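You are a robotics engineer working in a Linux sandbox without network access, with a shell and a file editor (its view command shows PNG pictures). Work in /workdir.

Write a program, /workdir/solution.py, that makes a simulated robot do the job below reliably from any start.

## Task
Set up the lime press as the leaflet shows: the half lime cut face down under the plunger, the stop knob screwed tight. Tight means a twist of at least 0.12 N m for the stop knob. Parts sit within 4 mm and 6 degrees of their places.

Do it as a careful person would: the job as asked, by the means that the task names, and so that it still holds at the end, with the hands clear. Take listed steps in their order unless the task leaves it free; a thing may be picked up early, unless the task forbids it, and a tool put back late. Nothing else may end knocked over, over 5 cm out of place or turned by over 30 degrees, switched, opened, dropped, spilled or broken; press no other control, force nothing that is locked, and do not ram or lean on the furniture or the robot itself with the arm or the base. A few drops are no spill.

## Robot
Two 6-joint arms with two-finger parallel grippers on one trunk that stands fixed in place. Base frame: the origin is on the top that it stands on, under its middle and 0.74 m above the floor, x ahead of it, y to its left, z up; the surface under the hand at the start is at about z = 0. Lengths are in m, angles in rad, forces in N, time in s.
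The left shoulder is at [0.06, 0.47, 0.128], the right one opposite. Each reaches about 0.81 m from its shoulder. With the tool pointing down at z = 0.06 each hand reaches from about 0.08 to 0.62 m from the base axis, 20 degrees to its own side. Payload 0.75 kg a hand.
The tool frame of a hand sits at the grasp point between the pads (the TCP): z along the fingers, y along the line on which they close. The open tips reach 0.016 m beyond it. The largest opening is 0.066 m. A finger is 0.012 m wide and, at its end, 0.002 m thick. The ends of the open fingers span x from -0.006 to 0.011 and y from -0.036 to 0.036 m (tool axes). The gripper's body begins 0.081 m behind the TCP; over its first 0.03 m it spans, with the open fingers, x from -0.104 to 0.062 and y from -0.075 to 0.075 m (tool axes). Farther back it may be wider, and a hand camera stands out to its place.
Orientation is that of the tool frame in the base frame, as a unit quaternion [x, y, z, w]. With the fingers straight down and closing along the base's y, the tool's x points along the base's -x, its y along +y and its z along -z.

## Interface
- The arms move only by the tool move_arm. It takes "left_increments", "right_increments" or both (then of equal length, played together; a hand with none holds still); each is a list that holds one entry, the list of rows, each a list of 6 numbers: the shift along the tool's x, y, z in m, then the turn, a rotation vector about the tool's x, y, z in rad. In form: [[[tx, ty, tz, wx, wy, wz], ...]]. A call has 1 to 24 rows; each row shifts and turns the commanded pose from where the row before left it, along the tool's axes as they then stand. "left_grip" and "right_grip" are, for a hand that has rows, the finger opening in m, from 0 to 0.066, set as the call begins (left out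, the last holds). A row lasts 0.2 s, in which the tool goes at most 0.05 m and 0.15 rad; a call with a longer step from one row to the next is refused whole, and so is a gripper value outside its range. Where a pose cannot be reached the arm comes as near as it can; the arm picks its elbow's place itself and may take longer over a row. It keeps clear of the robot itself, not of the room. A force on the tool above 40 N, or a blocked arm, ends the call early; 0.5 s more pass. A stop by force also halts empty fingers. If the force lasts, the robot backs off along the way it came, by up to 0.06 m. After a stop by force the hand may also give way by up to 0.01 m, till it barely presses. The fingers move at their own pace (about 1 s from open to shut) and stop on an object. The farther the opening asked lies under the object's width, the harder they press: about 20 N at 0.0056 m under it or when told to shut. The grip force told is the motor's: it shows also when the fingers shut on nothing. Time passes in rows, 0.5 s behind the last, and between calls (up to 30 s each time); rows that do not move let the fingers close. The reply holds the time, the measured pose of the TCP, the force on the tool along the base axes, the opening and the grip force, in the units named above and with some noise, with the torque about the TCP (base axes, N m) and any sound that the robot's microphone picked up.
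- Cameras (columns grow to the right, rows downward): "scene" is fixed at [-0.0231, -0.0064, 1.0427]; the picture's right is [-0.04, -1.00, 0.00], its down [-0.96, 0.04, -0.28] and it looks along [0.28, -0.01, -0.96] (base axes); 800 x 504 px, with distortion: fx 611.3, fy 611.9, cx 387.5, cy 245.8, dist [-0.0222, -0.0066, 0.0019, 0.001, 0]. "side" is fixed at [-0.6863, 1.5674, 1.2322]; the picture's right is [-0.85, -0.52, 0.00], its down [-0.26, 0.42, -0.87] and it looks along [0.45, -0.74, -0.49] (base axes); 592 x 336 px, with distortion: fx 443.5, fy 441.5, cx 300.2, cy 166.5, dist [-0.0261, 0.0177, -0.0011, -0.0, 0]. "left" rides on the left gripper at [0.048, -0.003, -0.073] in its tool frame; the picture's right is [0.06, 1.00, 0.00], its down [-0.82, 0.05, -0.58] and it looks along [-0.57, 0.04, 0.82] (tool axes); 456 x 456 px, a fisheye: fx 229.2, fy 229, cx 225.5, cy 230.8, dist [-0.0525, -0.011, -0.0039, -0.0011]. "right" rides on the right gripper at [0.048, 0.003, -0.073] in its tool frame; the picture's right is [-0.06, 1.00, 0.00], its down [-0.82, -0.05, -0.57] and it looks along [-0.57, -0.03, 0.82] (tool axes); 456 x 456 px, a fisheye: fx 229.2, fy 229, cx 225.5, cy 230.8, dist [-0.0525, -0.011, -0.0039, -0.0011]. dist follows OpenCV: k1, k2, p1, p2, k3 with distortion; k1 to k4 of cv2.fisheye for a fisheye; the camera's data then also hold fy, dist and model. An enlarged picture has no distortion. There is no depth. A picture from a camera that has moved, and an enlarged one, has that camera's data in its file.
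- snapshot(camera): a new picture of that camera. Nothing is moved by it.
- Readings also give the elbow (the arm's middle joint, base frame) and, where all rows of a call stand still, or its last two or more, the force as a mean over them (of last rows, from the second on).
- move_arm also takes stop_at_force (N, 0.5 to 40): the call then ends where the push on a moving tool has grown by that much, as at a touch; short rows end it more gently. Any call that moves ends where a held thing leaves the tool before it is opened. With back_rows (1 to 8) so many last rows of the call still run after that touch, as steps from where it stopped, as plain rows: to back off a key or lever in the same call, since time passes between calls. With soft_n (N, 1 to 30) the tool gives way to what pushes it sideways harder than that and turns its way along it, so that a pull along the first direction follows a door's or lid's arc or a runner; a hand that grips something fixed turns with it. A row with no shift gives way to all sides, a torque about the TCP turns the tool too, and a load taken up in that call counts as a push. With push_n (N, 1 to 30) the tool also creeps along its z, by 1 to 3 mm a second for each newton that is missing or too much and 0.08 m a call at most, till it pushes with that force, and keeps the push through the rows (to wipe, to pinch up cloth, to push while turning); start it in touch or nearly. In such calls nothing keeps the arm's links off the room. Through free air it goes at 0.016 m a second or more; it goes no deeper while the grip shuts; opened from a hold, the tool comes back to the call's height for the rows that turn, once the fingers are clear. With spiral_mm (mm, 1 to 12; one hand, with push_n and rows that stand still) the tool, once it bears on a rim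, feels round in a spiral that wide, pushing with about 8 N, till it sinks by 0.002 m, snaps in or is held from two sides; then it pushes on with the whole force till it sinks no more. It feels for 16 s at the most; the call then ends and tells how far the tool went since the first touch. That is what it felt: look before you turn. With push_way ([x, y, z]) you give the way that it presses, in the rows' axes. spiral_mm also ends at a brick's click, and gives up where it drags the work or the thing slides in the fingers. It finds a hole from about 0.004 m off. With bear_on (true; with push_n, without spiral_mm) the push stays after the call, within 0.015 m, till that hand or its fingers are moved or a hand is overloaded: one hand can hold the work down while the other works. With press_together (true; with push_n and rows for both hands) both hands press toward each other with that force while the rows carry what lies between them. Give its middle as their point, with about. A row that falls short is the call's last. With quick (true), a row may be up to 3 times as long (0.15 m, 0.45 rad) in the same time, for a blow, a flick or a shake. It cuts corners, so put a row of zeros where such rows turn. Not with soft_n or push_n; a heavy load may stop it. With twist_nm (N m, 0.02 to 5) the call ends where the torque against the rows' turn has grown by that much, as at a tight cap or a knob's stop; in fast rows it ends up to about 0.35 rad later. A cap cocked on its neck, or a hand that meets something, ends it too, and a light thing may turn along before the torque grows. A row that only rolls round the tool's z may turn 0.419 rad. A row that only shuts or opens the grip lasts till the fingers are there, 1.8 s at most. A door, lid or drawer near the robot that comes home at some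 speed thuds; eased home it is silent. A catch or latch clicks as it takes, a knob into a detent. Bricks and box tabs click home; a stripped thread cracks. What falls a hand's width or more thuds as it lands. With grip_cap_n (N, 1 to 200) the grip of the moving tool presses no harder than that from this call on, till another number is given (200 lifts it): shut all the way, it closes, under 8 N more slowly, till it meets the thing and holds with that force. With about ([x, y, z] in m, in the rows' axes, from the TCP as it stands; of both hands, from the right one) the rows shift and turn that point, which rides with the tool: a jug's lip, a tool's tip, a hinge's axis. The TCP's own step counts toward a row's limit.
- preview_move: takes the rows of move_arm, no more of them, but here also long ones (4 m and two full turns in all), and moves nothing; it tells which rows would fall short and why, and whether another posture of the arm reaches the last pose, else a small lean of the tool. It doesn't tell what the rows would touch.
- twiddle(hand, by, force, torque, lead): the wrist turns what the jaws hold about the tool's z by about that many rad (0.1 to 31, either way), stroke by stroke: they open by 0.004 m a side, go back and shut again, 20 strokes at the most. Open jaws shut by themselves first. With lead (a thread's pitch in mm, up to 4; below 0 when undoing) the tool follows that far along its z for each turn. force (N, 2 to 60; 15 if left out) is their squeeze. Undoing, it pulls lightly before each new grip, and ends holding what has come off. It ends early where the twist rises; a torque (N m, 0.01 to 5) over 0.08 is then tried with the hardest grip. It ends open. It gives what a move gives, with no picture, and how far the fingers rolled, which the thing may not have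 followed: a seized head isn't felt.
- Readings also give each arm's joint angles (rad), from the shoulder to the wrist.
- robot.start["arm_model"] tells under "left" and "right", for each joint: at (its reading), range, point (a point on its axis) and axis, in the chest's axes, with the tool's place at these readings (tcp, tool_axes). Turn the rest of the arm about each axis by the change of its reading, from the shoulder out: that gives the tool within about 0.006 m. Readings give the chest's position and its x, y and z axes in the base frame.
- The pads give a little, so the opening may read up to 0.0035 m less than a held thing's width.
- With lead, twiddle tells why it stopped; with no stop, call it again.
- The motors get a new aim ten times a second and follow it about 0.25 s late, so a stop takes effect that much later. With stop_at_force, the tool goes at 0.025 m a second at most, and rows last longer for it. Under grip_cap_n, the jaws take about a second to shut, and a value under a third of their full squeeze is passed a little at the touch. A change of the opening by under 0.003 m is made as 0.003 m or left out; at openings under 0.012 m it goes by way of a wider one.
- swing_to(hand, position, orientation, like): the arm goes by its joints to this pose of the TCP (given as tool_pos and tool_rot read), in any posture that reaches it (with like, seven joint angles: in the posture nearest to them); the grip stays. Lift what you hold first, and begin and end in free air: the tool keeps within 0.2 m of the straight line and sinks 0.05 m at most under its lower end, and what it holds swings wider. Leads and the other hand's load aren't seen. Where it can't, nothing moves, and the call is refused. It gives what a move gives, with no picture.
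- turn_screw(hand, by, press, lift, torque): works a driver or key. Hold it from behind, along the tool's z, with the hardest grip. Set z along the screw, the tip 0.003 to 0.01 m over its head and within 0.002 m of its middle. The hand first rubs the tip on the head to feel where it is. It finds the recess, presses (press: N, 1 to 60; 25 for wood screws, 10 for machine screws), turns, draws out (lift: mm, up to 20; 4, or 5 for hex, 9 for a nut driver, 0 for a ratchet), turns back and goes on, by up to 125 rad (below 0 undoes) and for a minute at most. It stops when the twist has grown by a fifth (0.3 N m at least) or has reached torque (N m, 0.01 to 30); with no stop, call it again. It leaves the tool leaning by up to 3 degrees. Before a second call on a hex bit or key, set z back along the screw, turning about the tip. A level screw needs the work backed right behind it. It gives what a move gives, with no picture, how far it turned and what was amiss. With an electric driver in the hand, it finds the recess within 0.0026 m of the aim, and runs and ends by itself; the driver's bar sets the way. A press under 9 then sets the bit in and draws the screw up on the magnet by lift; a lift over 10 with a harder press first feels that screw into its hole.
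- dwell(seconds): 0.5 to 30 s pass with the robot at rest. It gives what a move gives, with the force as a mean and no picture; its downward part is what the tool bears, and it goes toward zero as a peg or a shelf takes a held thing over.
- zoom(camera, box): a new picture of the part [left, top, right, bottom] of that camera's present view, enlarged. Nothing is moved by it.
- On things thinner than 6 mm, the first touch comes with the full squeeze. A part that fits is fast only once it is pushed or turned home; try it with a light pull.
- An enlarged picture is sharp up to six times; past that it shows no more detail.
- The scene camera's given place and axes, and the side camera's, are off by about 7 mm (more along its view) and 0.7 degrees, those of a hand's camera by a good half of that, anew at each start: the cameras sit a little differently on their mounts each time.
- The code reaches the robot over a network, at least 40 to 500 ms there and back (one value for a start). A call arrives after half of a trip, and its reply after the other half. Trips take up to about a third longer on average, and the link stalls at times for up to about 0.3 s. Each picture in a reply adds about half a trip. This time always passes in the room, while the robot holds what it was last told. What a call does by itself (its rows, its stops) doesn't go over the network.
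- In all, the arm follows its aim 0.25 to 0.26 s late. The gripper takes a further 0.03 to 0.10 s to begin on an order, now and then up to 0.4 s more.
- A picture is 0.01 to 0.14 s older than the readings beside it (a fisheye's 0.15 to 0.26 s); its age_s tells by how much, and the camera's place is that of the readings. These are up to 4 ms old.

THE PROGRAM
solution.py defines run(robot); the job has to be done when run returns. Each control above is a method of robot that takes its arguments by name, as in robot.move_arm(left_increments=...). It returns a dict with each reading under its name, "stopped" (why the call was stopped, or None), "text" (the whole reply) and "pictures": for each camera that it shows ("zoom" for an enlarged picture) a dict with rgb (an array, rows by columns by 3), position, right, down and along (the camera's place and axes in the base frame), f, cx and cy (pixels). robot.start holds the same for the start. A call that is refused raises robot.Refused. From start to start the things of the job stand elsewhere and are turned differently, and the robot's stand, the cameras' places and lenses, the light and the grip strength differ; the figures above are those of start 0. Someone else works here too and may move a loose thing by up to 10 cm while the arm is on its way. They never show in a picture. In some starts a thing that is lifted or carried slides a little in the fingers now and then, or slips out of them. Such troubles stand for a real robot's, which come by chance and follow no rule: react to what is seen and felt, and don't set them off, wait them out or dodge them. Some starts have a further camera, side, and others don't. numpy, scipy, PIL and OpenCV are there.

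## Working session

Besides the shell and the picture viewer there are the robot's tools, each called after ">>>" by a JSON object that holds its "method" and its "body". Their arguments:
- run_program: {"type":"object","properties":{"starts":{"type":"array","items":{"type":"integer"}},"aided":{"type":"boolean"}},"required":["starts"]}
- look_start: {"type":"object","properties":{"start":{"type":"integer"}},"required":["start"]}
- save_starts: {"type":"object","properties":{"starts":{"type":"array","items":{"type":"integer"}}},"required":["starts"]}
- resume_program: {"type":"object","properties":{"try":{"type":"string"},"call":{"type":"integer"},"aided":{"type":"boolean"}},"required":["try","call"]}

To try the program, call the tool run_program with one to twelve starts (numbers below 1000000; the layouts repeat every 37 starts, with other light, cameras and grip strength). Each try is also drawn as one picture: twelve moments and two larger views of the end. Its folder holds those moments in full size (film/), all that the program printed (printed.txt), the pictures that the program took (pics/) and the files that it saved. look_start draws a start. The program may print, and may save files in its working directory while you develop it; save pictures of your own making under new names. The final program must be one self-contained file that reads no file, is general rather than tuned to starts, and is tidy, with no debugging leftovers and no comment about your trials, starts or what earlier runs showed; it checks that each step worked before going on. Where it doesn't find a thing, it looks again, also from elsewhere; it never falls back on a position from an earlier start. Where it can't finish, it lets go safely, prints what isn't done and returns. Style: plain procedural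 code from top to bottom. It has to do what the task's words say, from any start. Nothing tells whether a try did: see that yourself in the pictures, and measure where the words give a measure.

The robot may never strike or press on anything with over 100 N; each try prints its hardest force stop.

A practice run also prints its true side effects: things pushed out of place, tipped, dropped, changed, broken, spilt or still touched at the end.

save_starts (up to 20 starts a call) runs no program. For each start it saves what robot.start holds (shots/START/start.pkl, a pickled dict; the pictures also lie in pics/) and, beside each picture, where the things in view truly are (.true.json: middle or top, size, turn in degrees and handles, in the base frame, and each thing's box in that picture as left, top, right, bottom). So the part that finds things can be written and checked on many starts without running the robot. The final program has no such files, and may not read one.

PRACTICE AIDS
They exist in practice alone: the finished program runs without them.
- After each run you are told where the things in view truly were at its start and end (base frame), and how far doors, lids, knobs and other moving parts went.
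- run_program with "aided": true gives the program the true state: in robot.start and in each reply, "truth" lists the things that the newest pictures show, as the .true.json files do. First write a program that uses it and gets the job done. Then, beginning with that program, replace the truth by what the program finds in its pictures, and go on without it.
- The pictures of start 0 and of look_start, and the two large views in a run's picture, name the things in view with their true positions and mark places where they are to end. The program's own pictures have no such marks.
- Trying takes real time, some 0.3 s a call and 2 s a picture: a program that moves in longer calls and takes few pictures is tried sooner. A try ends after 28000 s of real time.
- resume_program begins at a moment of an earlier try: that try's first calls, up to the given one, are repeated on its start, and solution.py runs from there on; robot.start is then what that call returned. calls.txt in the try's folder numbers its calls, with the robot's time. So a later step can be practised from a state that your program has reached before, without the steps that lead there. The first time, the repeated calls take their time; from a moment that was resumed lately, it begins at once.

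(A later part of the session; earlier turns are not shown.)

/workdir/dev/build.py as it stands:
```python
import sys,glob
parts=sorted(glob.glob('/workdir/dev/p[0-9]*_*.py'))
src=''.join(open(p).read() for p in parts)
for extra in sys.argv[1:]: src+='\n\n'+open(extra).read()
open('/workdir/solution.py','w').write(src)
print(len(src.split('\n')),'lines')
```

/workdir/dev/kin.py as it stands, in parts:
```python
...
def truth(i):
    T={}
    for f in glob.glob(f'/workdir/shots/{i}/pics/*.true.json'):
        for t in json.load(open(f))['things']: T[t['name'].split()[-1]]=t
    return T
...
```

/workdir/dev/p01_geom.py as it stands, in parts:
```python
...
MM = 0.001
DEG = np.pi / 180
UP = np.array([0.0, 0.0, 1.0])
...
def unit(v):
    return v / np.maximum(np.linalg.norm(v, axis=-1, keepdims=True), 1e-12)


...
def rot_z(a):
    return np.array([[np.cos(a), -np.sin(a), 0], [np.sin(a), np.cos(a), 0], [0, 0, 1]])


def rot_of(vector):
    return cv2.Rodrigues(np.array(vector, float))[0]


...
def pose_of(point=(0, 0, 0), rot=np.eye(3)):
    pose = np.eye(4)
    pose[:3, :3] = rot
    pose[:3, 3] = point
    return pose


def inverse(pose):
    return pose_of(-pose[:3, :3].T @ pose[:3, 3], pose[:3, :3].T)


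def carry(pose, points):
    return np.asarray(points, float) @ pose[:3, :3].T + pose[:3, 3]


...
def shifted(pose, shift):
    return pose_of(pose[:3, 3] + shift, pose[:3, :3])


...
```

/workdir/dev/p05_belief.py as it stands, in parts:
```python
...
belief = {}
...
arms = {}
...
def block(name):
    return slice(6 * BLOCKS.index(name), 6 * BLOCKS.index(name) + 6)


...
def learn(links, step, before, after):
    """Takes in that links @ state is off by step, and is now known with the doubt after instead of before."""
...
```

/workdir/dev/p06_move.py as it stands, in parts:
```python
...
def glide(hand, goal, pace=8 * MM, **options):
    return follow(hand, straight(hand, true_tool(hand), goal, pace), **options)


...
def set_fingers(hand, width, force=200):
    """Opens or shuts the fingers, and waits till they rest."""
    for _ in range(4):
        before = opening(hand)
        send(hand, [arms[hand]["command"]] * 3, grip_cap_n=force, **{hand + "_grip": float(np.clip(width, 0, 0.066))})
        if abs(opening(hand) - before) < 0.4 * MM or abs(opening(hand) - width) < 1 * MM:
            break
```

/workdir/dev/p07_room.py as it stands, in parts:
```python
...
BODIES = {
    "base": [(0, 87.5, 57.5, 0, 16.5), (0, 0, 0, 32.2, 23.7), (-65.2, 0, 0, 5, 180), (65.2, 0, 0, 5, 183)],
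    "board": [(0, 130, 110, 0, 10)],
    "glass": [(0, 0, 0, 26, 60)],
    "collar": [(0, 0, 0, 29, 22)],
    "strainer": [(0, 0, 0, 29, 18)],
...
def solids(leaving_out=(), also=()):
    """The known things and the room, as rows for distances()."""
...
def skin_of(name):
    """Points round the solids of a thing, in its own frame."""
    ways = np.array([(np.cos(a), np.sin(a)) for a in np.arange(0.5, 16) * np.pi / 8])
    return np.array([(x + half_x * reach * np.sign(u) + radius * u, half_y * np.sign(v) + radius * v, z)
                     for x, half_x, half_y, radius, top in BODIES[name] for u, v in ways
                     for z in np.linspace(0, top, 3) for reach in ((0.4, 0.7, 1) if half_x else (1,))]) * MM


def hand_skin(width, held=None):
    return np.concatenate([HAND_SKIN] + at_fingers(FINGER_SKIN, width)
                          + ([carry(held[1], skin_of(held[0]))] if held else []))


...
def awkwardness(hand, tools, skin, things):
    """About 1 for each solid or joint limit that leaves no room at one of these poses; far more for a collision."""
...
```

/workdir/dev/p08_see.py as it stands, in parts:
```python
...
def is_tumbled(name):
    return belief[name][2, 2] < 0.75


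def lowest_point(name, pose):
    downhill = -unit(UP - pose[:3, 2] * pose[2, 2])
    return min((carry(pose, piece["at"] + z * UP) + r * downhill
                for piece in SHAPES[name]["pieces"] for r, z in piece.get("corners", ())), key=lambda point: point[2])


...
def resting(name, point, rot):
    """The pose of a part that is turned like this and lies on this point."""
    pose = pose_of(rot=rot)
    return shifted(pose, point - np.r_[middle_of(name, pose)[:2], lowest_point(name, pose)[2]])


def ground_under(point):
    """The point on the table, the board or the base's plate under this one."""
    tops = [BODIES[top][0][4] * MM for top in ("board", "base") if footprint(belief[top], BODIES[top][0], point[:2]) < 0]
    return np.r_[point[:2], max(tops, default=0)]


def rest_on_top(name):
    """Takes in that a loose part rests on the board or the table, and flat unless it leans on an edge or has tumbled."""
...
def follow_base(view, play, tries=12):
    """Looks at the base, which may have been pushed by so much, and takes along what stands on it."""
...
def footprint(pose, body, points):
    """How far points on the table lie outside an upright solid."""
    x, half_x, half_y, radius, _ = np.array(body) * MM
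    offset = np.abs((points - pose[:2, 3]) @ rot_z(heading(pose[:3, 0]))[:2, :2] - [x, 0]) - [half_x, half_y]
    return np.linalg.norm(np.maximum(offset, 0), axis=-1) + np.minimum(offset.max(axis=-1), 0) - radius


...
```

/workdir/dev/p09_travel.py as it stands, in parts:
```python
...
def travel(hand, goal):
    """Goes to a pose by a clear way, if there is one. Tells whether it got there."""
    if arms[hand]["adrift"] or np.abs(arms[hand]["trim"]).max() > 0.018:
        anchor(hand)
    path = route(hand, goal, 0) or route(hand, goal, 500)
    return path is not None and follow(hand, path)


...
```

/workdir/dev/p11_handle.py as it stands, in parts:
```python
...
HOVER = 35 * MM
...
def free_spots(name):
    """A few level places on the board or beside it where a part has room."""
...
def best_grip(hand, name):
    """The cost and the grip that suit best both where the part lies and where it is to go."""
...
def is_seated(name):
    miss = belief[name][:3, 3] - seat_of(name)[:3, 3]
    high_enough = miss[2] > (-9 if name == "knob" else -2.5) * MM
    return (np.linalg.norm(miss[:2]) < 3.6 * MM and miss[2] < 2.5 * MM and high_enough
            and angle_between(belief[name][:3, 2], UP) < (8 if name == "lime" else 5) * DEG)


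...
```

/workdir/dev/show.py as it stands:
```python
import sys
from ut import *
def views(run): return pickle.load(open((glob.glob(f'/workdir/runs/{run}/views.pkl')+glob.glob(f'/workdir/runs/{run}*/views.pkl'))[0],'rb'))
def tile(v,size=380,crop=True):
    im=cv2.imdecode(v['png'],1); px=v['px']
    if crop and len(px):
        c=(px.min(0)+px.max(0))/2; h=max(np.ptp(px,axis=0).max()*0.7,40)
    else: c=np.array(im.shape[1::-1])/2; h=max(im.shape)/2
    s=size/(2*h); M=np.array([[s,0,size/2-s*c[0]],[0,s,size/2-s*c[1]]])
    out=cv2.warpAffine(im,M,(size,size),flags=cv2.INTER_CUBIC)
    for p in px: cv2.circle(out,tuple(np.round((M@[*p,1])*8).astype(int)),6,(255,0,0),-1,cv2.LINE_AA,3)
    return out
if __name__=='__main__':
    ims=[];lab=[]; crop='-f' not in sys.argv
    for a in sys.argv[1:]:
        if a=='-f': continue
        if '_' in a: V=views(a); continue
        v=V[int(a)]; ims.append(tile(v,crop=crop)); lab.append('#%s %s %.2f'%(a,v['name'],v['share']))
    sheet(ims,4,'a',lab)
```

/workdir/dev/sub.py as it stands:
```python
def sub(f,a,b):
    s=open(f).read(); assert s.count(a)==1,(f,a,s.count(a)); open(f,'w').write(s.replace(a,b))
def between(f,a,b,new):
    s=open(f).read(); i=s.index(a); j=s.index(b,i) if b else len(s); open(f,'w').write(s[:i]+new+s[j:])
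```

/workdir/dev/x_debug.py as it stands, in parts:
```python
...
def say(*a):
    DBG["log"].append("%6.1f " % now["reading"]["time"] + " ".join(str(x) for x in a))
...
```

```bash
cd /workdir/dev && for s in 1 2 5 30 11 9; do echo "== $s: $(cat ../runs/031_start$s/printed.txt)"; ./L 031_start$s | grep -vE "CHECKPOINT|is_seated.*True"; grep -E "study|grip_knob" ../runs/031_start$s/debug.txt | sed -n '1,40p' | grep -E "study" | cut -c1-100;  grep grip_knob ../runs/031_start$s/debug.txt | sed 's/.*bottom//; s/base.*//' | tr '\n' ' '; echo; done
```

```text
== 1: 
 227.8 c98 is_seated lime False miss [  -0.9 -212.7  -88.9] tilt 0.0 
 398.0 c189 screwing_plan  left 0 
 880.6 STOPPED move_arm stopped in row 7 (left hand): the torque grew by the amount asked
 926.6 c462 wring left  0.220 q5 -0.72 lag 0.037 tool [293.1 126.4 195.9] 
 177.2   176.3   175.7   175.1   174.5   173.9   173.5   173.0  
== 2: 
 268.0 STOPPED move_arm stopped in row 13 (right hand): the held thing left the tool
 273.5 c103 travel False miss [ -2.6 273.   15.3] [ -0.1  -0.1 -33.9] at [ 333.5 -256.8  118.2] F [2.4, 1.5, 1.1] 
 278.7 c105 set_in_place strainer False  (6s)
 322.5 c123 is_seated strainer False miss [   8.3 -280.7  -74.6] tilt 0.1 
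 453.3 c175 look_at_held False  
 461.1 c179 look_at_held False  
 632.6 STOPPED move_arm stopped in row 7 (right hand): the held thing left the tool
 641.1 c249 set_in_place knob False  (8s)
 686.8 c267 make_out knob False  
 693.1 c270 make_out knob False  
 693.1 c270 study knob False  (6s)
 702.4 c273 screwing_plan  left 4 
1258.0 STOPPED move_arm stopped in row 14 (left hand): the torque grew by the amount asked
1305.0 c527 wring left  0.218 q5 -0.38 lag 0.038 tool [380.4  62.9 198.1] 
 322.5 c123 study strainer True tilt 1 / 0 (4s)
 693.1 c270 study knob False  (6s)
 702.4 c273 study knob True tilt 1 / 0 
 176.5   176.0   175.1   174.7   174.1   173.5   173.4   172.5  
== 5: 
 219.6 c91 is_seated lime False miss [  -0.8 -162.4  -88.9] tilt 0.0 
 395.6 c174 screwing_plan  left 0 
 913.7 STOPPED move_arm stopped in row 9 (left hand): the torque grew by the amount asked
 953.3 c429 wring left  0.209 q5 -0.77 lag 0.045 tool [249.4  23.1 199.5] 
 177.1   176.3   175.5   174.9   174.2   173.8   173.4   172.8  
== 30: 
 111.6 c52 is_seated collar False miss [   8.6 -154.2  -60.3] tilt 0.1 
 433.2 c197 screwing_plan  left 0 
 970.4 STOPPED move_arm stopped in row 20 (left hand): the torque grew by the amount asked
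1023.6 c497 wring left  0.191 q5 -1.25 lag 0.039 tool [199.4 162.6 187.6] 
 177.3   176.7   175.8   175.3   174.3   173.8   173.2   172.8  
== 11: 
  73.7 c37 pick glass False  (5s)
  73.7 c37 set_in_place glass False  (5s)
 392.8 STOPPED move_arm stopped in row 9 (right hand): the held thing left the tool
 395.9 c158 glide False miss [-0.7  0.3 -1.1] [-0.   0.2 -0.1] at [ 320.2 -320.9   65.5] F [-1.1, -0.7, 0.3] 
 400.1 c160 pick lime False  (5s)
 400.1 c160 set_in_place lime False  (5s)
 465.0 c193 look_at_held False  
 631.9 c277 screwing_plan  0 
1050.2 STOPPED move_arm stopped in row 6 (right hand): the torque grew by the amount asked
1100.3 c532 wring  0.205 q5 -0.72 lag 0.038 tool [195.   -2.5 197.8] 
 113.4 c53 study glass True tilt 1 / 0 
 437.6 c178 study lime True tilt 3 / 0 
 177.3   176.6   176.1   175.3   174.6   174.1   173.5   173.0  
== 9: 
 260.9 c113 look_at_held False  
 267.6 c117 look_at_held False  
 393.5 c185 screwing_plan  left 0 
 955.8 STOPPED move_arm stopped in row 7 (left hand): the torque grew by the amount asked
1003.9 c516 wring left  0.200 q5 -2.08 lag 0.040 tool [179.8  71.9 191.6] 
 177.1   176.4   175.5   175.0   174.2   173.6   173.2   172.7  
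```

```bash
cd /workdir/dev && ./L 031_start2 600 705 "fit right knob|fit scene|bring|lower|start_on|STOP|let_go|put_down|make_out|study|find|see_in|settle|travel" | cut -c1-150 | tail -42; grep -B1 "look_at_held.*False" ../runs/031_start*/debug.txt | cut -c13-150 | grep fit
```

```text
 612.5 c234 travel True miss [-0.3 -0. 6.6] [0.7 -0.4 0.5] at [375.1 52.6 226.3] F [-7.3, -11.5, -5.3] 
 612.5 #149 c235 fit knob share 0.14 n 50 step [-0.1 -0.2 -0.8] [-0.1 0.1 -0. ] | vs truth [-6.4 1.6 16.8] tilt 0.9/1.0
 612.5 #150 c235 fit knob share 0.69 n 52 step [-0.6 -1.1 -14.4] [1.5 -2.4 0. ] | vs truth [-7.6 0.3 3.2] tilt 2.2/1.0
 612.5 #154 c236 fit knob share 0.77 n 120 step [1.2 1.1 -1.9] [-1. 1. -0.] | vs truth [-6.4 2. 1.3] tilt 1.0/1.0
 620.7 c238 settle True miss [2.7 -1.9 -1.3] [-0.1 -0.1 -0.2] at [372.5 54.4 241.6] F [8.2, 17.7, 5.7] 
 620.7 #155 c239 fit knob share 0.81 n 53 step [0.9 0.4 -1.4] [-0.3 0.2 -0. ] | vs truth [-5.3 2.1 0.2] tilt 0.4/2.0
 620.7 #159 c240 fit knob share 0.85 n 122 step [-0. 0.4 0. ] [-0.2 0.6 0. ] | vs truth [-5. 2.6 -0.7] tilt 1.0/2.0
 628.0 c242 settle True miss [1.7 -1.5 0.8] [0.1 -0.2 0.2] at [372. 52.9 240.7] F [7.7, 17.2, 4.8] 
 628.0 #160 c243 fit knob share 0.90 n 54 step [0.6 0.2 -0.7] [-0. -0.1 -0. ] | vs truth [-4.7 3.3 -0.3] tilt 0.2/1.0
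 628.0 #164 c244 fit knob share 0.84 n 122 step [-0.7 -0.3 0.8] [-0. 0.1 0. ] | vs truth [-5.4 3.1 -0.5] tilt 0.3/1.0
 632.6 STOPPED move_arm stopped in row 7 (right hand): the held thing left the tool
 635.4 c246 settle False miss [2.2 1. -4.7] [0. 0.3 -0.1] at [371.5 50.4 246.2] F [0.1, -0.8, -0.3] 
 635.4 c247 bring knob (4s)
 641.1 c249 let_go 
 641.1 c249 put_down 
 651.0 c252 travel True miss [-0.3 -0.5 -0. ] [0.3 -0.3 0.3] at [300.3 -429.5 380. ] F [5.5, 0.4, 5.4] 
 652.1 #165 c254 fit scene base share 0.70 n 222 step [1.5 -0.3 -0. ] [-0. -0. 0.3] | vs truth [-3.8 1.8 -0.5] tilt 0.0/0.0
 652.1 #166 c254 fit scene board share 0.89 n 108 step [0.7 -1.5 -0.6] [0. 0. 0.2] | vs truth [-3.8 0. -0.7] tilt 0.0/0.0
 661.1 c256 travel True miss [-1.1 -0.6 5.3] [0.4 -0.3 -0. ] at [332.2 -40.7 233.5] F [-6.3, -9.5, -3.8] 
 661.1 c257 see_in_place bar True 
 670.7 c260 travel True miss [1.4 -0.7 1.1] [0. -0.1 -0. ] at [298.6 -429.3 378.9] F [3.8, 0.8, 2.9] 
 671.8 #170 c263 fit scene knob share 0.66 n 81 step [-0.2 0.1 -0.2] [0.5 0.9 -0. ] | vs truth [82.7 -24.3 -180.4] tilt 19.3/0.0
 671.8 c263 make_out knob True tilt 19 / 0 
 671.8 c263 find True (3s)
 686.8 c265 travel True miss [1.9 2.9 4.5] [0.4 -0.5 -0.1] at [425.2 -21.1 107.5] F [-6.6, -7.6, -0.6] 
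 686.8 #172 c267 fit knob share 0.23 n 144 step [1.2 -1. 2.4] [3.3 -7.5 -0.3] | vs truth [100.8 -23.1 -165.3] tilt 11.2/0.0
 686.8 c267 make_out knob False 
 693.1 c268 travel True miss [0.3 -1.9 1.7] [0.2 -0. -0.2] at [426.8 -16.2 110.3] F [0.7, 1.3, 4.0] 
 693.1 #174 c270 fit knob share 0.18 n 125 step [-1. -1.1 1.4] [-0.4 0.3 -1.5] | vs truth [87.3 -16.6 -171.1] tilt 87.2/0.0
 693.1 c270 make_out knob False 
 693.1 c270 study knob False (6s)
 702.4 c271 travel True miss [-0.4 1. 1.2] [0.3 0. 0.2] at [362.9 -3.4 289.1] F [-7.2, -9.7, -6.7] 
 702.4 #176 c273 fit knob share 0.97 n 130 step [0. 0. -0.] [0. 0. 0.] | vs truth [-6.6 3.3 -0.3] tilt 1.2/0.0
 702.4 c273 make_out knob True tilt 1 / 0 
 702.4 c273 study knob True tilt 1 / 0 
start11/debug.txt- 465.0 #116 c193 fit right lime share 0.47 n 105 step [ 0.2 -0.5  1.4] [ 0. -0. -0.] | vs truth [ 3.5 -0.2  2.1] tilt 0.
start2/debug.txt- 453.3 #112 c175 fit right lime share 0.49 n 110 step [-0.2 -0.3  1.5] [ 0. -0.  0.] | vs truth [-5.8  2.3  0.5] tilt 0.3
start2/debug.txt- 461.1 #120 c179 fit right lime share 0.48 n 110 step [-0.3 -0.   1.2] [ 0.1 -0.  -0. ] | vs truth [-6.3  2.6  0.8] tilt 
start9/debug.txt- 260.9 #76 c113 fit right lime share 0.44 n 113 step [ 0.8  0.7 -2.8] [ 0.  -0.1 -0. ] | vs truth [10.2  4.3 -4.1] tilt 0
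start9/debug.txt- 267.6 #84 c117 fit right lime share 0.49 n 106 step [-0.7 -0.6  1.8] [-0. -0.  0.] | vs truth [8.1 3.  1.7] tilt 0.2/25.
```

```bash
cd /workdir/dev && grep -E "fit (right|scene) lime" ../runs/031_start9/debug.txt | cut -c1-150 | head -20; python3 show.py 031_start9 2 67 68 70 71 72 73 76 031_start2 108 112 031_start11 112 116
```

```text
  11.9 #2 c10 fit scene lime share 0.92 n 122 step [ 2.6 -1.5  3.9] [ 5.8  0.7 -0. ] | vs truth [13.7  0.2  1.8] tilt 5.8/23.0
 225.6 #61 c97 fit right lime share 0.97 n 44 step [1.9 2.4 0.5] [0.9 0.4 0. ] | vs truth [11.7  2.3 -4. ] tilt 9.1/23.0
 225.6 #62 c98 fit right lime share 0.93 n 141 step [-1.  -0.   5.2] [ 6.1 -2.3 -0.8] | vs truth [10.2  0.8  0.8] tilt 14.9/23.0
 234.3 #64 c100 fit right lime share 0.93 n 68 step [-0.4 -0.6  0.9] [ 1.  -0.2 -0.1] | vs truth [10.4  0.1 -1.5] tilt 15.2/23.0
 234.3 #65 c101 fit right lime share 0.85 n 151 step [-0.2  0.4  2.5] [ 1.4 -1.3 -1.2] | vs truth [10.   0.3  0.3] tilt 16.3/23.0
 247.1 #66 c108 fit right lime share 0.76 n 64 step [-0.9  0.1  1.7] [-0. -0. -0.] | vs truth [10.6 -0.9 -2. ] tilt 14.9/23.0
 247.1 #67 c109 fit right lime share 0.54 n 107 step [ 0.5 -0.5  0.3] [0. 0. 0.] | vs truth [11.1 -1.3 -1.7] tilt 14.9/23.0
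 247.1 #68 c109 fit right lime share 0.53 n 107 step [ 0.5 -0.5  0.3] [0. 0. 0.] | vs truth [11.1 -1.3 -1.7] tilt 14.9/23.0
 247.1 #69 c109 fit right lime share 0.54 n 107 step [ 0.5 -0.5  0.3] [0. 0. 0.] | vs truth [11.1 -1.3 -1.7] tilt 14.9/23.0
 260.9 #70 c112 fit right lime share 0.70 n 63 step [-1.  -0.6  0.1] [ 0. -0.  0.] | vs truth [ 9.4  3.4 -1.3] tilt 0.5/24.0
 260.9 #74 c113 fit right lime share 0.43 n 107 step [-0.4 -0.3  1.3] [-0.  -0.1  0. ] | vs truth [ 9.   3.4 -0. ] tilt 0.6/24.0
 260.9 #75 c113 fit right lime share 0.42 n 107 step [-0.5 -0.3  1.4] [-0.  -0.1  0. ] | vs truth [8.9 3.3 0.1] tilt 0.6/24.0
 260.9 #76 c113 fit right lime share 0.44 n 113 step [ 0.8  0.7 -2.8] [ 0.  -0.1 -0. ] | vs truth [10.2  4.3 -4.1] tilt 0.6/24.0
 267.6 #78 c116 fit right lime share 0.71 n 63 step [-0.  0.  0.] [ 0. -0. -0.] | vs truth [ 8.8  3.4 -0.3] tilt 0.2/25.0
 267.6 #82 c117 fit right lime share 0.48 n 106 step [-0.6 -0.6  1.7] [-0. -0.  0.] | vs truth [8.2 3.1 1.6] tilt 0.2/25.0
 267.6 #83 c117 fit right lime share 0.49 n 106 step [-0.6 -0.6  1.8] [-0. -0.  0.] | vs truth [8.1 3.  1.7] tilt 0.2/25.0
 267.6 #84 c117 fit right lime share 0.49 n 106 step [-0.7 -0.6  1.8] [-0. -0.  0.] | vs truth [8.1 3.  1.7] tilt 0.2/25.0
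 277.1 #87 c122 fit right lime share 0.88 n 63 step [ 0.3 -1.4  0.4] [0.3 0.3 0. ] | vs truth [ 5.9  0.9 -1.1] tilt 0.4/0.0
 312.2 #98 c139 fit right lime share 0.86 n 37 step [ 0.1 -0.2 -0.4] [-0.   0.1  0. ] | vs truth [ 6.2  0.6 -1.6] tilt 0.5/0.0
 317.6 #102 c142 fit right lime share 0.82 n 38 step [ 0.  -0.2 -0.4] [-0.   0.2  0. ] | vs truth [ 6.3  0.4 -1.7] tilt 0.6/0.0
```

View /workdir/pics/a.png

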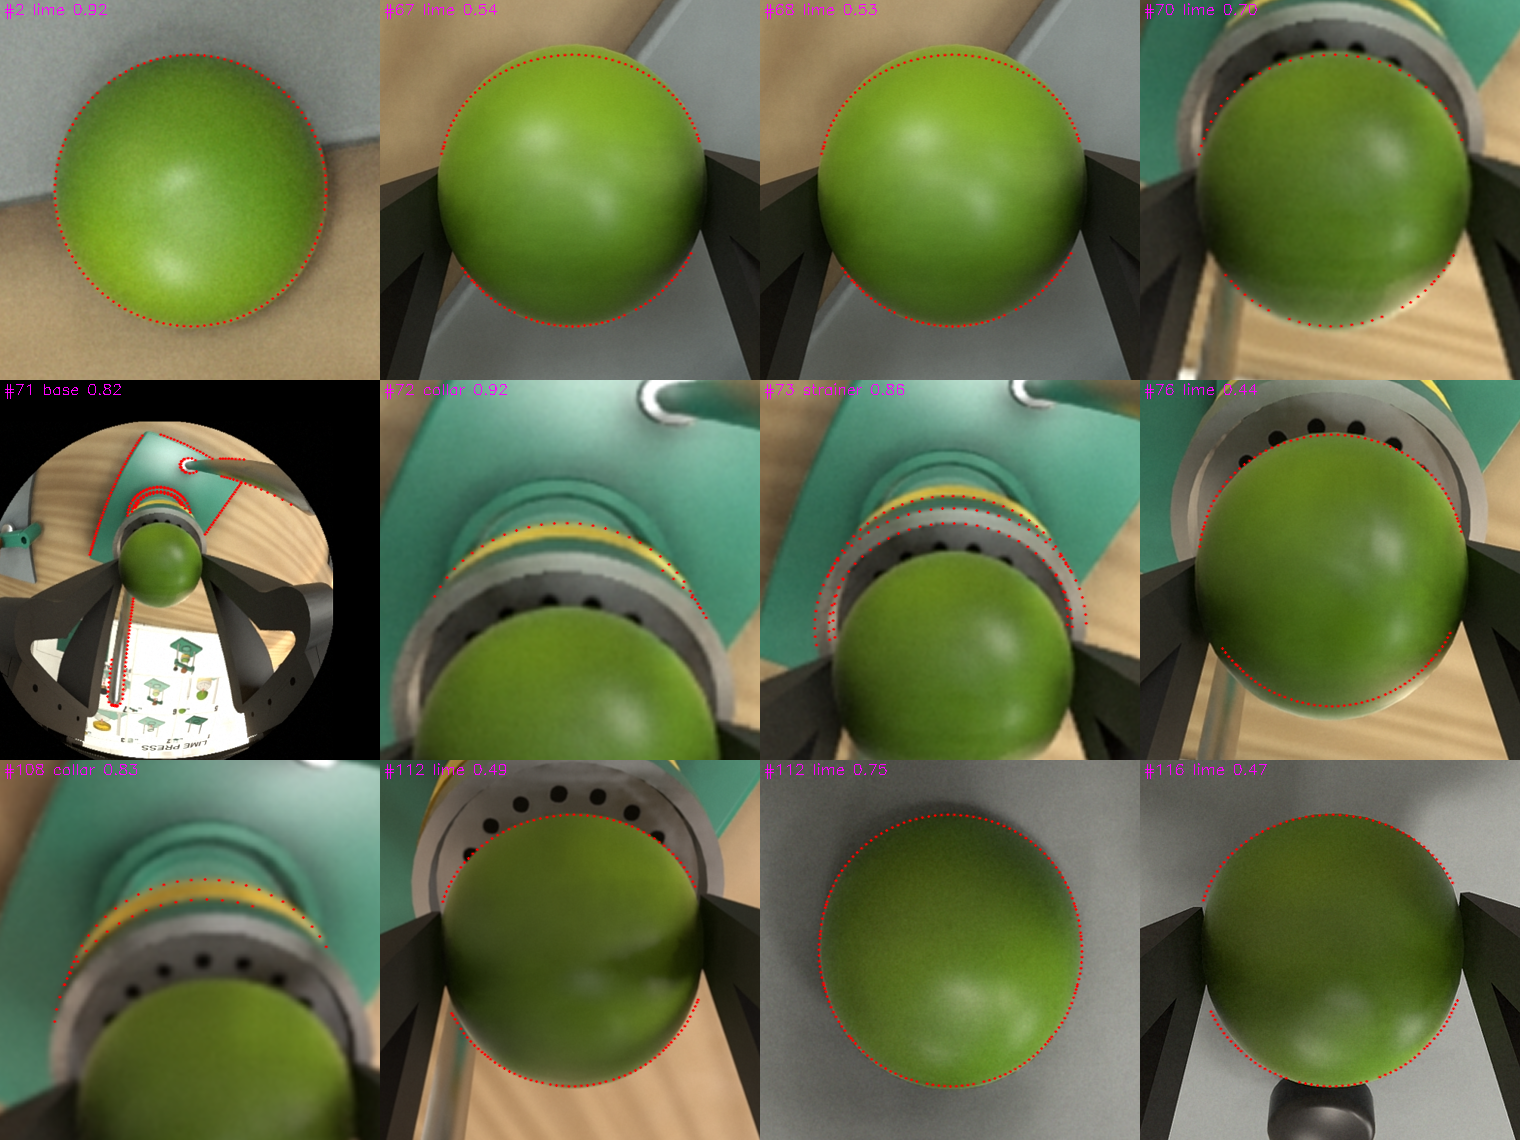

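```bash
cd /workdir/dev && python3 - <<'E'
from lib import *
from kin import truth
for i in range(37):
    t=truth(i); b=t['board']; B=pose_of(b['centre'],rot_z(b['turn']*DEG if 'turn' in b else 0))
    if i==0: print(b)
    l=t['lime']; e=footprint(B,BODIES['board'][0],np.array(l['centre'][:2]))/MM
    if abs(e)<28 or l['tilt']>1: print(i,'edge %.1f tilt %s z %.1f'%(e,l['tilt'],l['centre'][2]/MM),'pred %.1f'%(np.arctan2(10,e-4+21)/DEG))
E
```

```text
{'name': 'press board', 'centre': [0.334, -0.208, 0.005], 'size': [0.26, 0.22, 0.01], 'yaw': -91.0, 'tilt': 0, 'foot_top_z': [0.0, 0.01], 'box': [-3, 56, 144, 213]}
0 edge -24.0 tilt 0 z 23.0 pred 125.0
3 edge 25.0 tilt 0 z 13.0 pred 13.4
5 edge -19.0 tilt 0 z 23.0 pred 101.3
7 edge 4.0 tilt 0 z 23.0 pred 25.5
9 edge -13.0 tilt 23 z 20.0 pred 68.2
10 edge 17.0 tilt 14 z 17.0 pred 16.4
12 edge 4.0 tilt 0 z 23.0 pred 25.5
13 edge 23.0 tilt 0 z 13.0 pred 14.0
14 edge -26.0 tilt 0 z 23.0 pred 132.0
15 edge -1.0 tilt 0 z 23.0 pred 32.0
16 edge -12.0 tilt 23 z 20.0 pred 63.4
21 edge 2.0 tilt 14 z 17.0 pred 27.8
22 edge 5.0 tilt 0 z 13.0 pred 24.4
23 edge 1.0 tilt 0 z 23.0 pred 29.1
26 edge 23.0 tilt 0 z 13.0 pred 14.0
28 edge 28.0 tilt 0 z 13.0 pred 12.5
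35 edge 36.0 tilt 14 z 18.0 pred 10.7
36 edge 11.0 tilt 0 z 23.0 pred 19.7
```

```bash
cd /workdir/dev && python3 - <<'E'
from lib import *
from kin import truth
for i in range(37):
    t=truth(i); b=t['board']; B=pose_of(b['centre'],rot_z(b['yaw']*DEG))
    l=t['lime']; e=footprint(B,BODIES['board'][0],np.array(l['centre'][:2]))/MM
    if abs(e)<25 or l['tilt']>1: print(i,'edge %.1f tilt %s z %.1f'%(e,l['tilt'],l['centre'][2]/MM),'pred %.1f'%(np.arctan2(10,e-4+21)/DEG), np.abs(carry(inverse(B),l['centre'])[:2]/MM)-[130,110])
E
```

```text
2 edge -18.4 tilt 0 z 23.0 pred 97.8 [-56.2 -18.4]
7 edge -15.4 tilt 0 z 23.0 pred 80.9 [-15.4 -77. ]
9 edge 7.0 tilt 23 z 20.0 pred 22.6 [-52.   7.]
10 edge 22.6 tilt 14 z 17.0 pred 14.2 [-16.2  22.6]
12 edge -19.2 tilt 0 z 23.0 pred 102.2 [-19.2 -77.2]
15 edge -7.9 tilt 0 z 23.0 pred 47.8 [-43.1  -7.9]
16 edge 8.0 tilt 23 z 20.0 pred 21.8 [-44.   8.]
21 edge 22.0 tilt 14 z 17.0 pred 14.4 [-125.   22.]
23 edge -8.8 tilt 0 z 23.0 pred 50.8 [ -8.8 -19.2]
35 edge 21.2 tilt 14 z 18.0 pred 14.7 [ 21.2 -13.8]
36 edge -10.6 tilt 0 z 23.0 pred 57.2 [-10.6 -19.9]
```

```bash
cd /workdir/dev && python3 - <<'E'
from sub import *
between('p08_see.py','def rest_on_top(','def follow_base(','''def rest_on_top(name):
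    """Takes in that a loose part rests on the board or the table, and flat unless it leans on an edge or has tumbled.
    The lean of the lime follows from how far it overhangs."""
    pose, lowest, board = belief[name], lowest_point(name, belief[name]), (belief["board"], BODIES["board"][0])
    edge = footprint(*board, pose[:2, 3])
    level, normal = 10 * MM * (edge < -5 * MM or edge < 5 * MM < lowest[2]), UP
    off = {top: footprint(belief[top], BODIES[top][0], carry(pose, skin_of(name))[:, :2]).min() > 3 * MM
           for top in ("board", "base")}
    if name == "lime" and -2 * MM < edge < 21 * MM:
        outward, lean = unit(footprint(*board, pose[:2, 3] + np.eye(2) * MM) - edge), np.arctan2(10 * MM, edge + 21 * MM)
        level, normal = 22.3 * MM * np.sin(lean), np.r_[outward * np.sin(lean), np.cos(lean)]
    links = np.zeros((3, len(spread)))
    if off["base"] and (level or off["board"]) and pose[2, 2] > (0.8 if name == "lime" else 0.95):
        links[:, block(name)] = np.eye(6)[2:5]
        miss = np.r_[level - pose[2, 3], np.cross(pose[:3, 2], normal)[:2]]
        error = np.array([0.2 * MM, 0.2 * DEG, 0.2 * DEG])
    else:
        links[0, block(name)] = np.r_[UP, np.cross(lowest - pose[:3, 3], UP)]
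        floor = ground_under(lowest)[2] if is_tumbled(name) or level else 0
        links, miss, error = links[:1], np.array([floor - lowest[2]]), np.array([0.5 * MM])
    if abs(miss[0]) < (12 if off["base"] else 6) * MM:
        before = links @ spread @ links.T
        after = np.linalg.inv(np.linalg.inv(before) + np.diag(error**-2))
        learn(links, after @ (miss / error**2), before, after)


''')
E
cat > y_drop.py <<'E'
SETBACKS = 30
_bring, _dropped = bring, set()
DROP = ["glass", "collar", "strainer", "lime", "bar", "knob"]
def bring(hand, name):
    if name in _dropped or name not in DROP:
        return _bring(hand, name)
    _dropped.add(name)
    dice = np.random.default_rng(int(abs(belief["base"][0, 3]) * 1e6))
    grip = inverse(arms[hand]["held"][1]); skin = hand_skin(0.066); things = solids()
    for k in range(3000):
        places = free_spots(name) if k == 0 else places
        lean = dice.choice([-1, 1]) * dice.uniform(*{"glass": (50, 80), "bar": (40, 70), "knob": (30, 130)}.get(name, (100, 130))) * DEG
        goal = pose_of(places[dice.integers(len(places))] + dice.uniform(0.003, 0.03 + k * 2e-5) * UP, rot_z(dice.uniform(0, 6.28))) @ resting(name, np.zeros(3), rot_of(lean * grip[:3, 1])) @ grip
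        if awkwardness(hand, [goal, shifted(goal, HOVER * UP)], skin, things) < 2: break
    else:
        return _bring(hand, name)
    say("DROPPING", name, "False lean", lean / DEG, goal[:3, 3] / MM)
    if travel(hand, shifted(goal, HOVER * UP)): glide(hand, goal)
    set_fingers(hand, 0.066)
    return None
def tighten():
    return True
E
python3 build.py y_drop.py x_debug.py
```

```text
1828 lines
```

>>> {"method": "run_program", "body": {"starts": [16,10,12], "aided": true}}

```text
start 16: the program ran to its end; ended at 2725 s after 879 calls; force stops 0; side effects: none; picture: runs/032_start16/film.png
truly, at the start (base frame, m): lime press base middle [0.268, -0.04, 0.092], turned 111.0 degrees; juice glass middle [0.491, -0.383, 0.03], turned 166.0 degrees; drip collar middle [0.467, -0.305, 0.012], turned 89.0 degrees; pip strainer middle [0.356, -0.401, 0.019], turned 166.0 degrees; half lime middle [0.217, -0.214, 0.02], turned 69.0 degrees; plunger bar middle [0.198, -0.4, 0.032], turned -91.0 degrees; stop knob middle [0.344, -0.326, 0.024], turned 155.0 degrees; press board middle [0.335, -0.3, 0.005], turned -90.0 degrees
truly, at the end (base frame, m): lime press base middle [0.268, -0.04, 0.092], turned 111.0 degrees; juice glass middle [0.269, -0.04, 0.048], turned -131.0 degrees; drip collar middle [0.268, -0.04, 0.082], turned 155.0 degrees; pip strainer middle [0.269, -0.04, 0.095], turned -159.0 degrees; half lime middle [0.269, -0.04, 0.112], turned 8.0 degrees; plunger bar middle [0.268, -0.041, 0.157], turned 111.0 degrees; stop knob middle [0.409, -0.304, 0.023], turned -141.0 degrees; press board middle [0.335, -0.3, 0.005], turned -90.0 degrees
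Not done: the stop knob is not tight
Not done: the knob is not in its place

start 10: the program ran to its end; ended at 1498 s after 576 calls; force stops 0; side effects: none; picture: runs/032_start10/film.png
truly, at the start (base frame, m): lime press base middle [0.261, 0.081, 0.092], turned -152.0 degrees; juice glass middle [0.324, -0.35, 0.035], turned 82.0 degrees; drip collar middle [0.278, -0.112, 0.021], turned -85.0 degrees; pip strainer middle [0.236, -0.365, 0.009], turned 178.0 degrees; half lime middle [0.405, -0.069, 0.017], turned -80.0 degrees; plunger bar middle [0.499, -0.266, 0.032], turned -113.0 degrees; stop knob middle [0.305, -0.199, 0.024], turned 51.0 degrees; press board middle [0.285, -0.196, 0.005], turned -84.0 degrees; lime press leaflet middle [0.566, 0.161, 0.133], turned -88.0 degrees
truly, at the end (base frame, m): lime press base middle [0.261, 0.081, 0.092], turned -152.0 degrees; juice glass middle [0.26, 0.08, 0.048], turned -66.0 degrees; drip collar middle [0.261, 0.08, 0.082], turned 108.0 degrees; pip strainer middle [0.26, 0.079, 0.095], turned -35.0 degrees; half lime middle [0.261, 0.081, 0.112], turned -63.0 degrees; plunger bar middle [0.262, 0.082, 0.157], turned -152.0 degrees; stop knob middle [0.204, 0.051, 0.192], turned 66.0 degrees; press board middle [0.285, -0.196, 0.005], turned -84.0 degrees; lime press leaflet middle [0.566, 0.161, 0.133], turned -88.0 degrees

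start 12: the program ran to its end; ended at 3608 s after 1292 calls; force stops 0; side effects: none; picture: runs/032_start12/film.png
truly, at the start (base frame, m): lime press base middle [0.204, 0.045, 0.092], turned 134.0 degrees; juice glass middle [0.375, -0.038, 0.03], turned 157.0 degrees; drip collar middle [0.188, -0.228, 0.017], turned -72.0 degrees; pip strainer middle [0.196, -0.382, 0.019], turned 12.0 degrees; half lime middle [0.286, -0.164, 0.023], turned 121.0 degrees; plunger bar middle [0.432, -0.379, 0.038], turned 10.0 degrees; stop knob middle [0.31, -0.25, 0.024], turned 70.0 degrees; press board middle [0.305, -0.278, 0.005], turned -97.0 degrees
truly, at the end (base frame, m): lime press base middle [0.204, 0.045, 0.092], turned 134.0 degrees; juice glass middle [0.203, 0.045, 0.048], turned 148.0 degrees; drip collar middle [0.204, 0.045, 0.082], turned -51.0 degrees; pip strainer middle [0.205, 0.045, 0.095], turned -177.0 degrees; half lime middle [0.167, -0.19, 0.013], turned 122.0 degrees; plunger bar middle [0.433, -0.38, 0.038], turned 10.0 degrees; stop knob middle [0.31, -0.25, 0.024], turned 70.0 degrees; press board middle [0.305, -0.278, 0.005], turned -97.0 degrees
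Not done: the stop knob is not tight
Not done: the lime is not in its place
Not done: the bar is not in its place
Not done: the knob is not in its place
```

```bash
cd /workdir/dev && cat > D <<'E'
#!/bin/bash
f=$(ls -d /workdir/runs/$1 | head -1)/debug.txt
grep -E "DROPPING|STOPPED|REFUSED|Error| study | pick | lower |is_seated.*True|best_grip.*tilt ([5-9].|1..) |best_grip [a-z]+ [a-z]+ +$| find False|travel False" $f | awk -v a=${2:-0} -v b=${3:-99999} '$1+0>=a && $1+0<=b' | sed -e 's/ right / /; s/  */ /g; s/\[ /[/g; s/ c[0-9]* / /; s/([0-9]*s)//; s/miss.*at/at/' | cut -c1-90
E
chmod +x D; ./D 032_start10 | paste - - | column -t -s$'\t' | cut -c1-170
```

```text
bash: column: command not found
```

```bash
cd /workdir/dev && ./D 032_start16 | grep -v "lower\|pick.*True" | paste - - | cut -c1-150 | head -50; echo; ./D 032_start12 | grep -v "lower\|pick.*True" | paste - - | cut -c1-150 | head -50
```

```text
 83.2 DROPPING glass False lean 61.29486464272629 [283. -248.3 88.2]	 145.1 study glass True tilt 90 / 90 
 150.5 best_grip glass cost 1.21 tilt 55 az -215 	 178.7 best_grip glass cost 1.07 tilt 55 az -214 
 273.2 study glass True tilt 0 / 0 	 334.6 is_seated glass True miss [-0.2 -0.1 -0.2] tilt 0.5 
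 369.1 DROPPING collar False lean -100.57797206113618 [484.7 -379.9 112.8]	 419.9 is_seated glass True miss [-1.1 -0.7 -0. ] tilt 0.2 
 440.3 study collar True tilt 0 / 0 	 495.6 is_seated collar True miss [-0.5 -0.5 0.1] tilt 1.2 
 550.5 is_seated strainer True miss [1. 0.3 0.5] tilt 0.4 	 604.3 is_seated lime True miss [2.1 0.8 1.1] tilt 0.5 
 644.2 DROPPING bar False lean 47.08062906801969 [337.6 -505.2 99.5]	 682.9 is_seated lime True miss [1.8 0.9 0.6] tilt 0.2 
 691.1 find False 	 718.4 study bar False 
 749.8 study bar True tilt 92 / 92 	 755.4 best_grip bar cost 2.86 tilt 85 az -187 
 779.1 best_grip bar cost 3.02 tilt 90 az -187 	 858.9 is_seated lime True miss [1.9 0.9 0.6] tilt 0.2 
 901.3 study bar False 	 938.0 study bar False 
 967.4 study bar True tilt 0 / 0 	1037.1 is_seated bar True miss [0.7 -0.5 0.3] tilt 0.3 
1064.9 DROPPING knob False lean 69.76527726678425 [391.6 -295.6 44. ]	1105.1 is_seated bar True miss [0.7 -0.4 -0.1] tilt 0.4 
1125.2 study knob True tilt 85 / 69 	1152.3 pick knob False 
1171.3 is_seated bar True miss [0.8 -0.6 -0.1] tilt 0.5 	1191.2 study knob True tilt 86 / 69 
1217.8 pick knob False 	1236.9 is_seated bar True miss [0.8 -0.5 -0.2] tilt 0.3 
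1256.6 study knob True tilt 86 / 69 	1283.5 pick knob False 
1302.8 is_seated bar True miss [0.8 -0.4 -0. ] tilt 0.4 	1322.7 study knob True tilt 85 / 69 
1349.6 pick knob False 	1368.7 is_seated bar True miss [0.8 -0.3 -0.1] tilt 0.5 
1388.6 study knob True tilt 87 / 69 	1415.6 pick knob False 
1434.9 is_seated bar True miss [0.7 -0.4 -0.1] tilt 0.4 	1454.7 study knob True tilt 86 / 69 
1481.4 pick knob False 	1500.7 is_seated bar True miss [0.6 -0.5 0. ] tilt 0.3 
1521.4 study knob True tilt 85 / 69 	1547.7 pick knob False 
1566.7 is_seated bar True miss [0.7 -0.4 -0.1] tilt 0.3 	1586.5 study knob True tilt 86 / 69 
1613.3 pick knob False 	1632.7 is_seated bar True miss [0.7 -0.4 -0.1] tilt 0.3 
1652.5 study knob True tilt 86 / 69 	1679.1 pick knob False 
1698.4 is_seated bar True miss [0.8 -0.5 -0.1] tilt 0.5 	1718.6 study knob True tilt 86 / 69 
1745.2 pick knob False 	1764.2 is_seated bar True miss [0.7 -0.5 -0.1] tilt 0.3 
1784.6 study knob True tilt 86 / 69 	1811.7 pick knob False 
1831.1 is_seated bar True miss [0.8 -0.5 -0. ] tilt 0.4 	1851.1 study knob True tilt 86 / 69 
1877.7 pick knob False 	1896.8 is_seated bar True miss [0.8 -0.3 -0.2] tilt 0.4 
1917.8 study knob True tilt 86 / 69 	1945.2 pick knob False 
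1964.7 is_seated bar True miss [0.9 -0.4 -0.2] tilt 0.5 	1984.8 study knob True tilt 86 / 69 
2011.0 pick knob False 	2030.0 is_seated bar True miss [0.7 -0.4 -0.1] tilt 0.3 
2050.7 study knob True tilt 86 / 69 	2077.2 pick knob False 
2096.5 is_seated bar True miss [0.6 -0.4 -0.1] tilt 0.3 	2117.0 study knob True tilt 86 / 69 
2144.5 pick knob False 	2163.8 is_seated bar True miss [0.7 -0.5 -0.1] tilt 0.3 
2183.9 study knob True tilt 87 / 69 	2211.4 pick knob False 
2230.8 is_seated bar True miss [0.8 -0.5 0.1] tilt 0.5 	2250.8 study knob True tilt 86 / 69 
2277.2 pick knob False 	2296.5 is_seated bar True miss [0.7 -0.4 -0.1] tilt 0.3 
2316.6 study knob True tilt 86 / 69 	2343.4 pick knob False 
2362.4 is_seated bar True miss [0.8 -0.5 -0. ] tilt 0.4 	2383.1 study knob True tilt 86 / 69 
2409.6 pick knob False 	2428.7 is_seated bar True miss [0.7 -0.4 -0.1] tilt 0.4 
2448.8 study knob True tilt 87 / 69 	2476.0 pick knob False 
2495.3 is_seated bar True miss [0.6 -0.4 -0. ] tilt 0.4 	2515.3 study knob True tilt 86 / 69 
2542.1 pick knob False 	2561.4 is_seated bar True miss [0.8 -0.4 -0.1] tilt 0.3 
2581.9 study knob True tilt 86 / 69 	2608.4 pick knob False 
2627.7 is_seated bar True miss [0.7 -0.5 -0.1] tilt 0.3 	2648.6 study knob True tilt 86 / 69 
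2675.1 pick knob False 	2694.1 is_seated bar True miss [0.7 -0.5 -0.1] tilt 0.2 
2713.9 study knob True tilt 87 / 69 	

 102.2 DROPPING glass False lean 67.88431407483345 [477.3 -271.5 60.2]	 170.9 study glass True tilt 89 / 90 
 177.4 best_grip glass cost 1.25 tilt 55 az -37 	 206.5 best_grip glass cost 1.18 tilt 55 az -36 
 308.5 study glass True tilt 0 / 0 	 379.6 is_seated glass True miss [-0.3 -0.3 -0.2] tilt 0.3 
 427.6 DROPPING collar False lean 109.35662592317317 [226.2 -286.8 67.4]	 476.6 is_seated glass True miss [-0.6 -0.8 -0.3] tilt 0.0 
 502.4 study collar True tilt 0 / 0 	 564.4 is_seated collar True miss [0.3 -0.8 0.5] tilt 0.7 
 604.7 DROPPING strainer False lean 103.27296904766202 [249.3 -338.4 66.5]	 653.6 is_seated collar True miss [0.4 -0.5 -0.2] tilt 0.6 
 680.6 study strainer True tilt 0 / 0 	 749.6 is_seated strainer True miss [0.8 0.4 0.7] tilt 0.4 
 780.7 DROPPING lime False lean -100.15792246125757 [314.2 -109.9 99.1]	 841.1 is_seated strainer True miss [0.6 0.5 0.5] tilt 0.2 
 863.6 study lime True tilt 180 / 180 	 867.3 best_grip lime cost 15.87 tilt 165 az 84 
 877.3 best_grip lime cost 15.85 tilt 165 az 84 	 949.8 is_seated strainer True miss [0.6 0.3 0.4] tilt 0.5 
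 973.2 study lime True tilt 180 / 180 	 977.1 best_grip lime cost 15.82 tilt 165 az -186 
 986.6 best_grip lime cost 15.81 tilt 165 az -186 	1065.5 is_seated strainer True miss [0.8 0.3 0.3] tilt 0.4 
1088.8 study lime True tilt 180 / 180 	1092.5 best_grip lime cost 15.81 tilt 165 az -186 
1102.2 best_grip lime cost 15.80 tilt 165 az -186 	1182.6 is_seated strainer True miss [0.8 0.2 0.3] tilt 0.4 
1206.0 study lime True tilt 180 / 180 	1209.9 best_grip lime cost 15.81 tilt 165 az -186 
1219.3 best_grip lime cost 15.81 tilt 165 az -186 	1280.9 is_seated strainer True miss [0.7 0.4 0.3] tilt 0.2 
1304.4 study lime True tilt 180 / 180 	1308.0 best_grip lime cost 15.82 tilt 165 az -186 
1317.6 best_grip lime cost 15.81 tilt 165 az -186 	1399.4 is_seated strainer True miss [0.7 0.1 0.6] tilt 0.5 
1422.6 study lime True tilt 180 / 180 	1426.3 best_grip lime cost 15.81 tilt 165 az -186 
1435.7 best_grip lime cost 15.81 tilt 165 az -186 	1497.5 is_seated strainer True miss [0.8 0.3 0.3] tilt 0.5 
1520.7 study lime True tilt 180 / 180 	1524.4 best_grip lime cost 15.82 tilt 165 az -186 
1533.9 best_grip lime cost 15.82 tilt 165 az -186 	1612.1 is_seated strainer True miss [0.9 0.2 0.3] tilt 0.4 
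1635.7 study lime True tilt 180 / 180 	1639.2 best_grip lime cost 15.82 tilt 165 az -186 
1648.6 best_grip lime cost 15.81 tilt 165 az -186 	1728.2 is_seated strainer True miss [1. 0.1 0.4] tilt 0.4 
1751.6 study lime True tilt 180 / 180 	1755.3 best_grip lime cost 15.82 tilt 165 az -186 
1764.7 best_grip lime cost 15.81 tilt 165 az -186 	1826.5 is_seated strainer True miss [0.9 0.1 0.4] tilt 0.4 
1849.5 study lime True tilt 180 / 180 	1853.3 best_grip lime cost 15.82 tilt 165 az -186 
1863.0 best_grip lime cost 15.82 tilt 165 az -186 	1945.3 is_seated strainer True miss [1. 0.1 0.4] tilt 0.5 
1968.8 study lime True tilt 180 / 180 	1972.5 best_grip lime cost 15.82 tilt 165 az -186 
1982.0 best_grip lime cost 15.81 tilt 165 az -186 	2061.4 is_seated strainer True miss [0.9 0.2 0.3] tilt 0.4 
2084.6 study lime True tilt 180 / 180 	2088.5 best_grip lime cost 15.82 tilt 165 az -186 
2097.8 best_grip lime cost 15.81 tilt 165 az -186 	2160.9 is_seated strainer True miss [1. 0.3 0.3] tilt 0.3 
2184.2 study lime True tilt 180 / 180 	2187.9 best_grip lime cost 15.82 tilt 165 az -186 
2197.4 best_grip lime cost 15.82 tilt 165 az -186 	2276.4 is_seated strainer True miss [1. 0.2 0.3] tilt 0.5 
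2300.0 study lime True tilt 180 / 180 	2303.7 best_grip lime cost 15.82 tilt 165 az -186 
2313.4 best_grip lime cost 15.81 tilt 165 az -186 	2392.5 is_seated strainer True miss [1.1 -0. 0.4] tilt 0.3 
2415.8 study lime True tilt 180 / 180 	2419.3 best_grip lime cost 15.82 tilt 165 az -186 
2429.0 best_grip lime cost 15.81 tilt 165 az -186 	2490.0 is_seated strainer True miss [1.1 0.1 0.3] tilt 0.4 
2513.2 study lime True tilt 180 / 180 	2516.9 best_grip lime cost 15.82 tilt 165 az -186 
2526.5 best_grip lime cost 15.82 tilt 165 az -186 	2588.7 is_seated strainer True miss [1.1 0.1 0.4] tilt 0.4 
2612.0 study lime True tilt 180 / 180 	2615.8 best_grip lime cost 15.82 tilt 165 az -186 
2625.4 best_grip lime cost 15.82 tilt 165 az -186 	2708.5 is_seated strainer True miss [1.3 0.1 0.1] tilt 0.7 
2731.8 study lime True tilt 180 / 180 	2735.6 best_grip lime cost 15.81 tilt 165 az -186 
2745.0 best_grip lime cost 15.81 tilt 165 az -186 	2825.5 is_seated strainer True miss [1.3 -0. 0.3] tilt 0.4 
2849.0 study lime True tilt 180 / 180 	2852.7 best_grip lime cost 15.81 tilt 165 az -186 
2862.2 best_grip lime cost 15.81 tilt 165 az -186 	2923.2 is_seated strainer True miss [1.3 0.2 0.3] tilt 0.5 
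2946.6 study lime True tilt 180 / 180 	2950.2 best_grip lime cost 15.83 tilt 165 az -186 
2959.7 best_grip lime cost 15.82 tilt 165 az -186 	3025.5 is_seated strainer True miss [1.4 0.2 0.4] tilt 0.5 
3048.7 study lime True tilt 180 / 180 	3052.7 best_grip lime cost 15.82 tilt 165 az -186 
3062.0 best_grip lime cost 15.82 tilt 165 az -186 	3124.0 is_seated strainer True miss [1.4 0.1 0.5] tilt 0.4 
```

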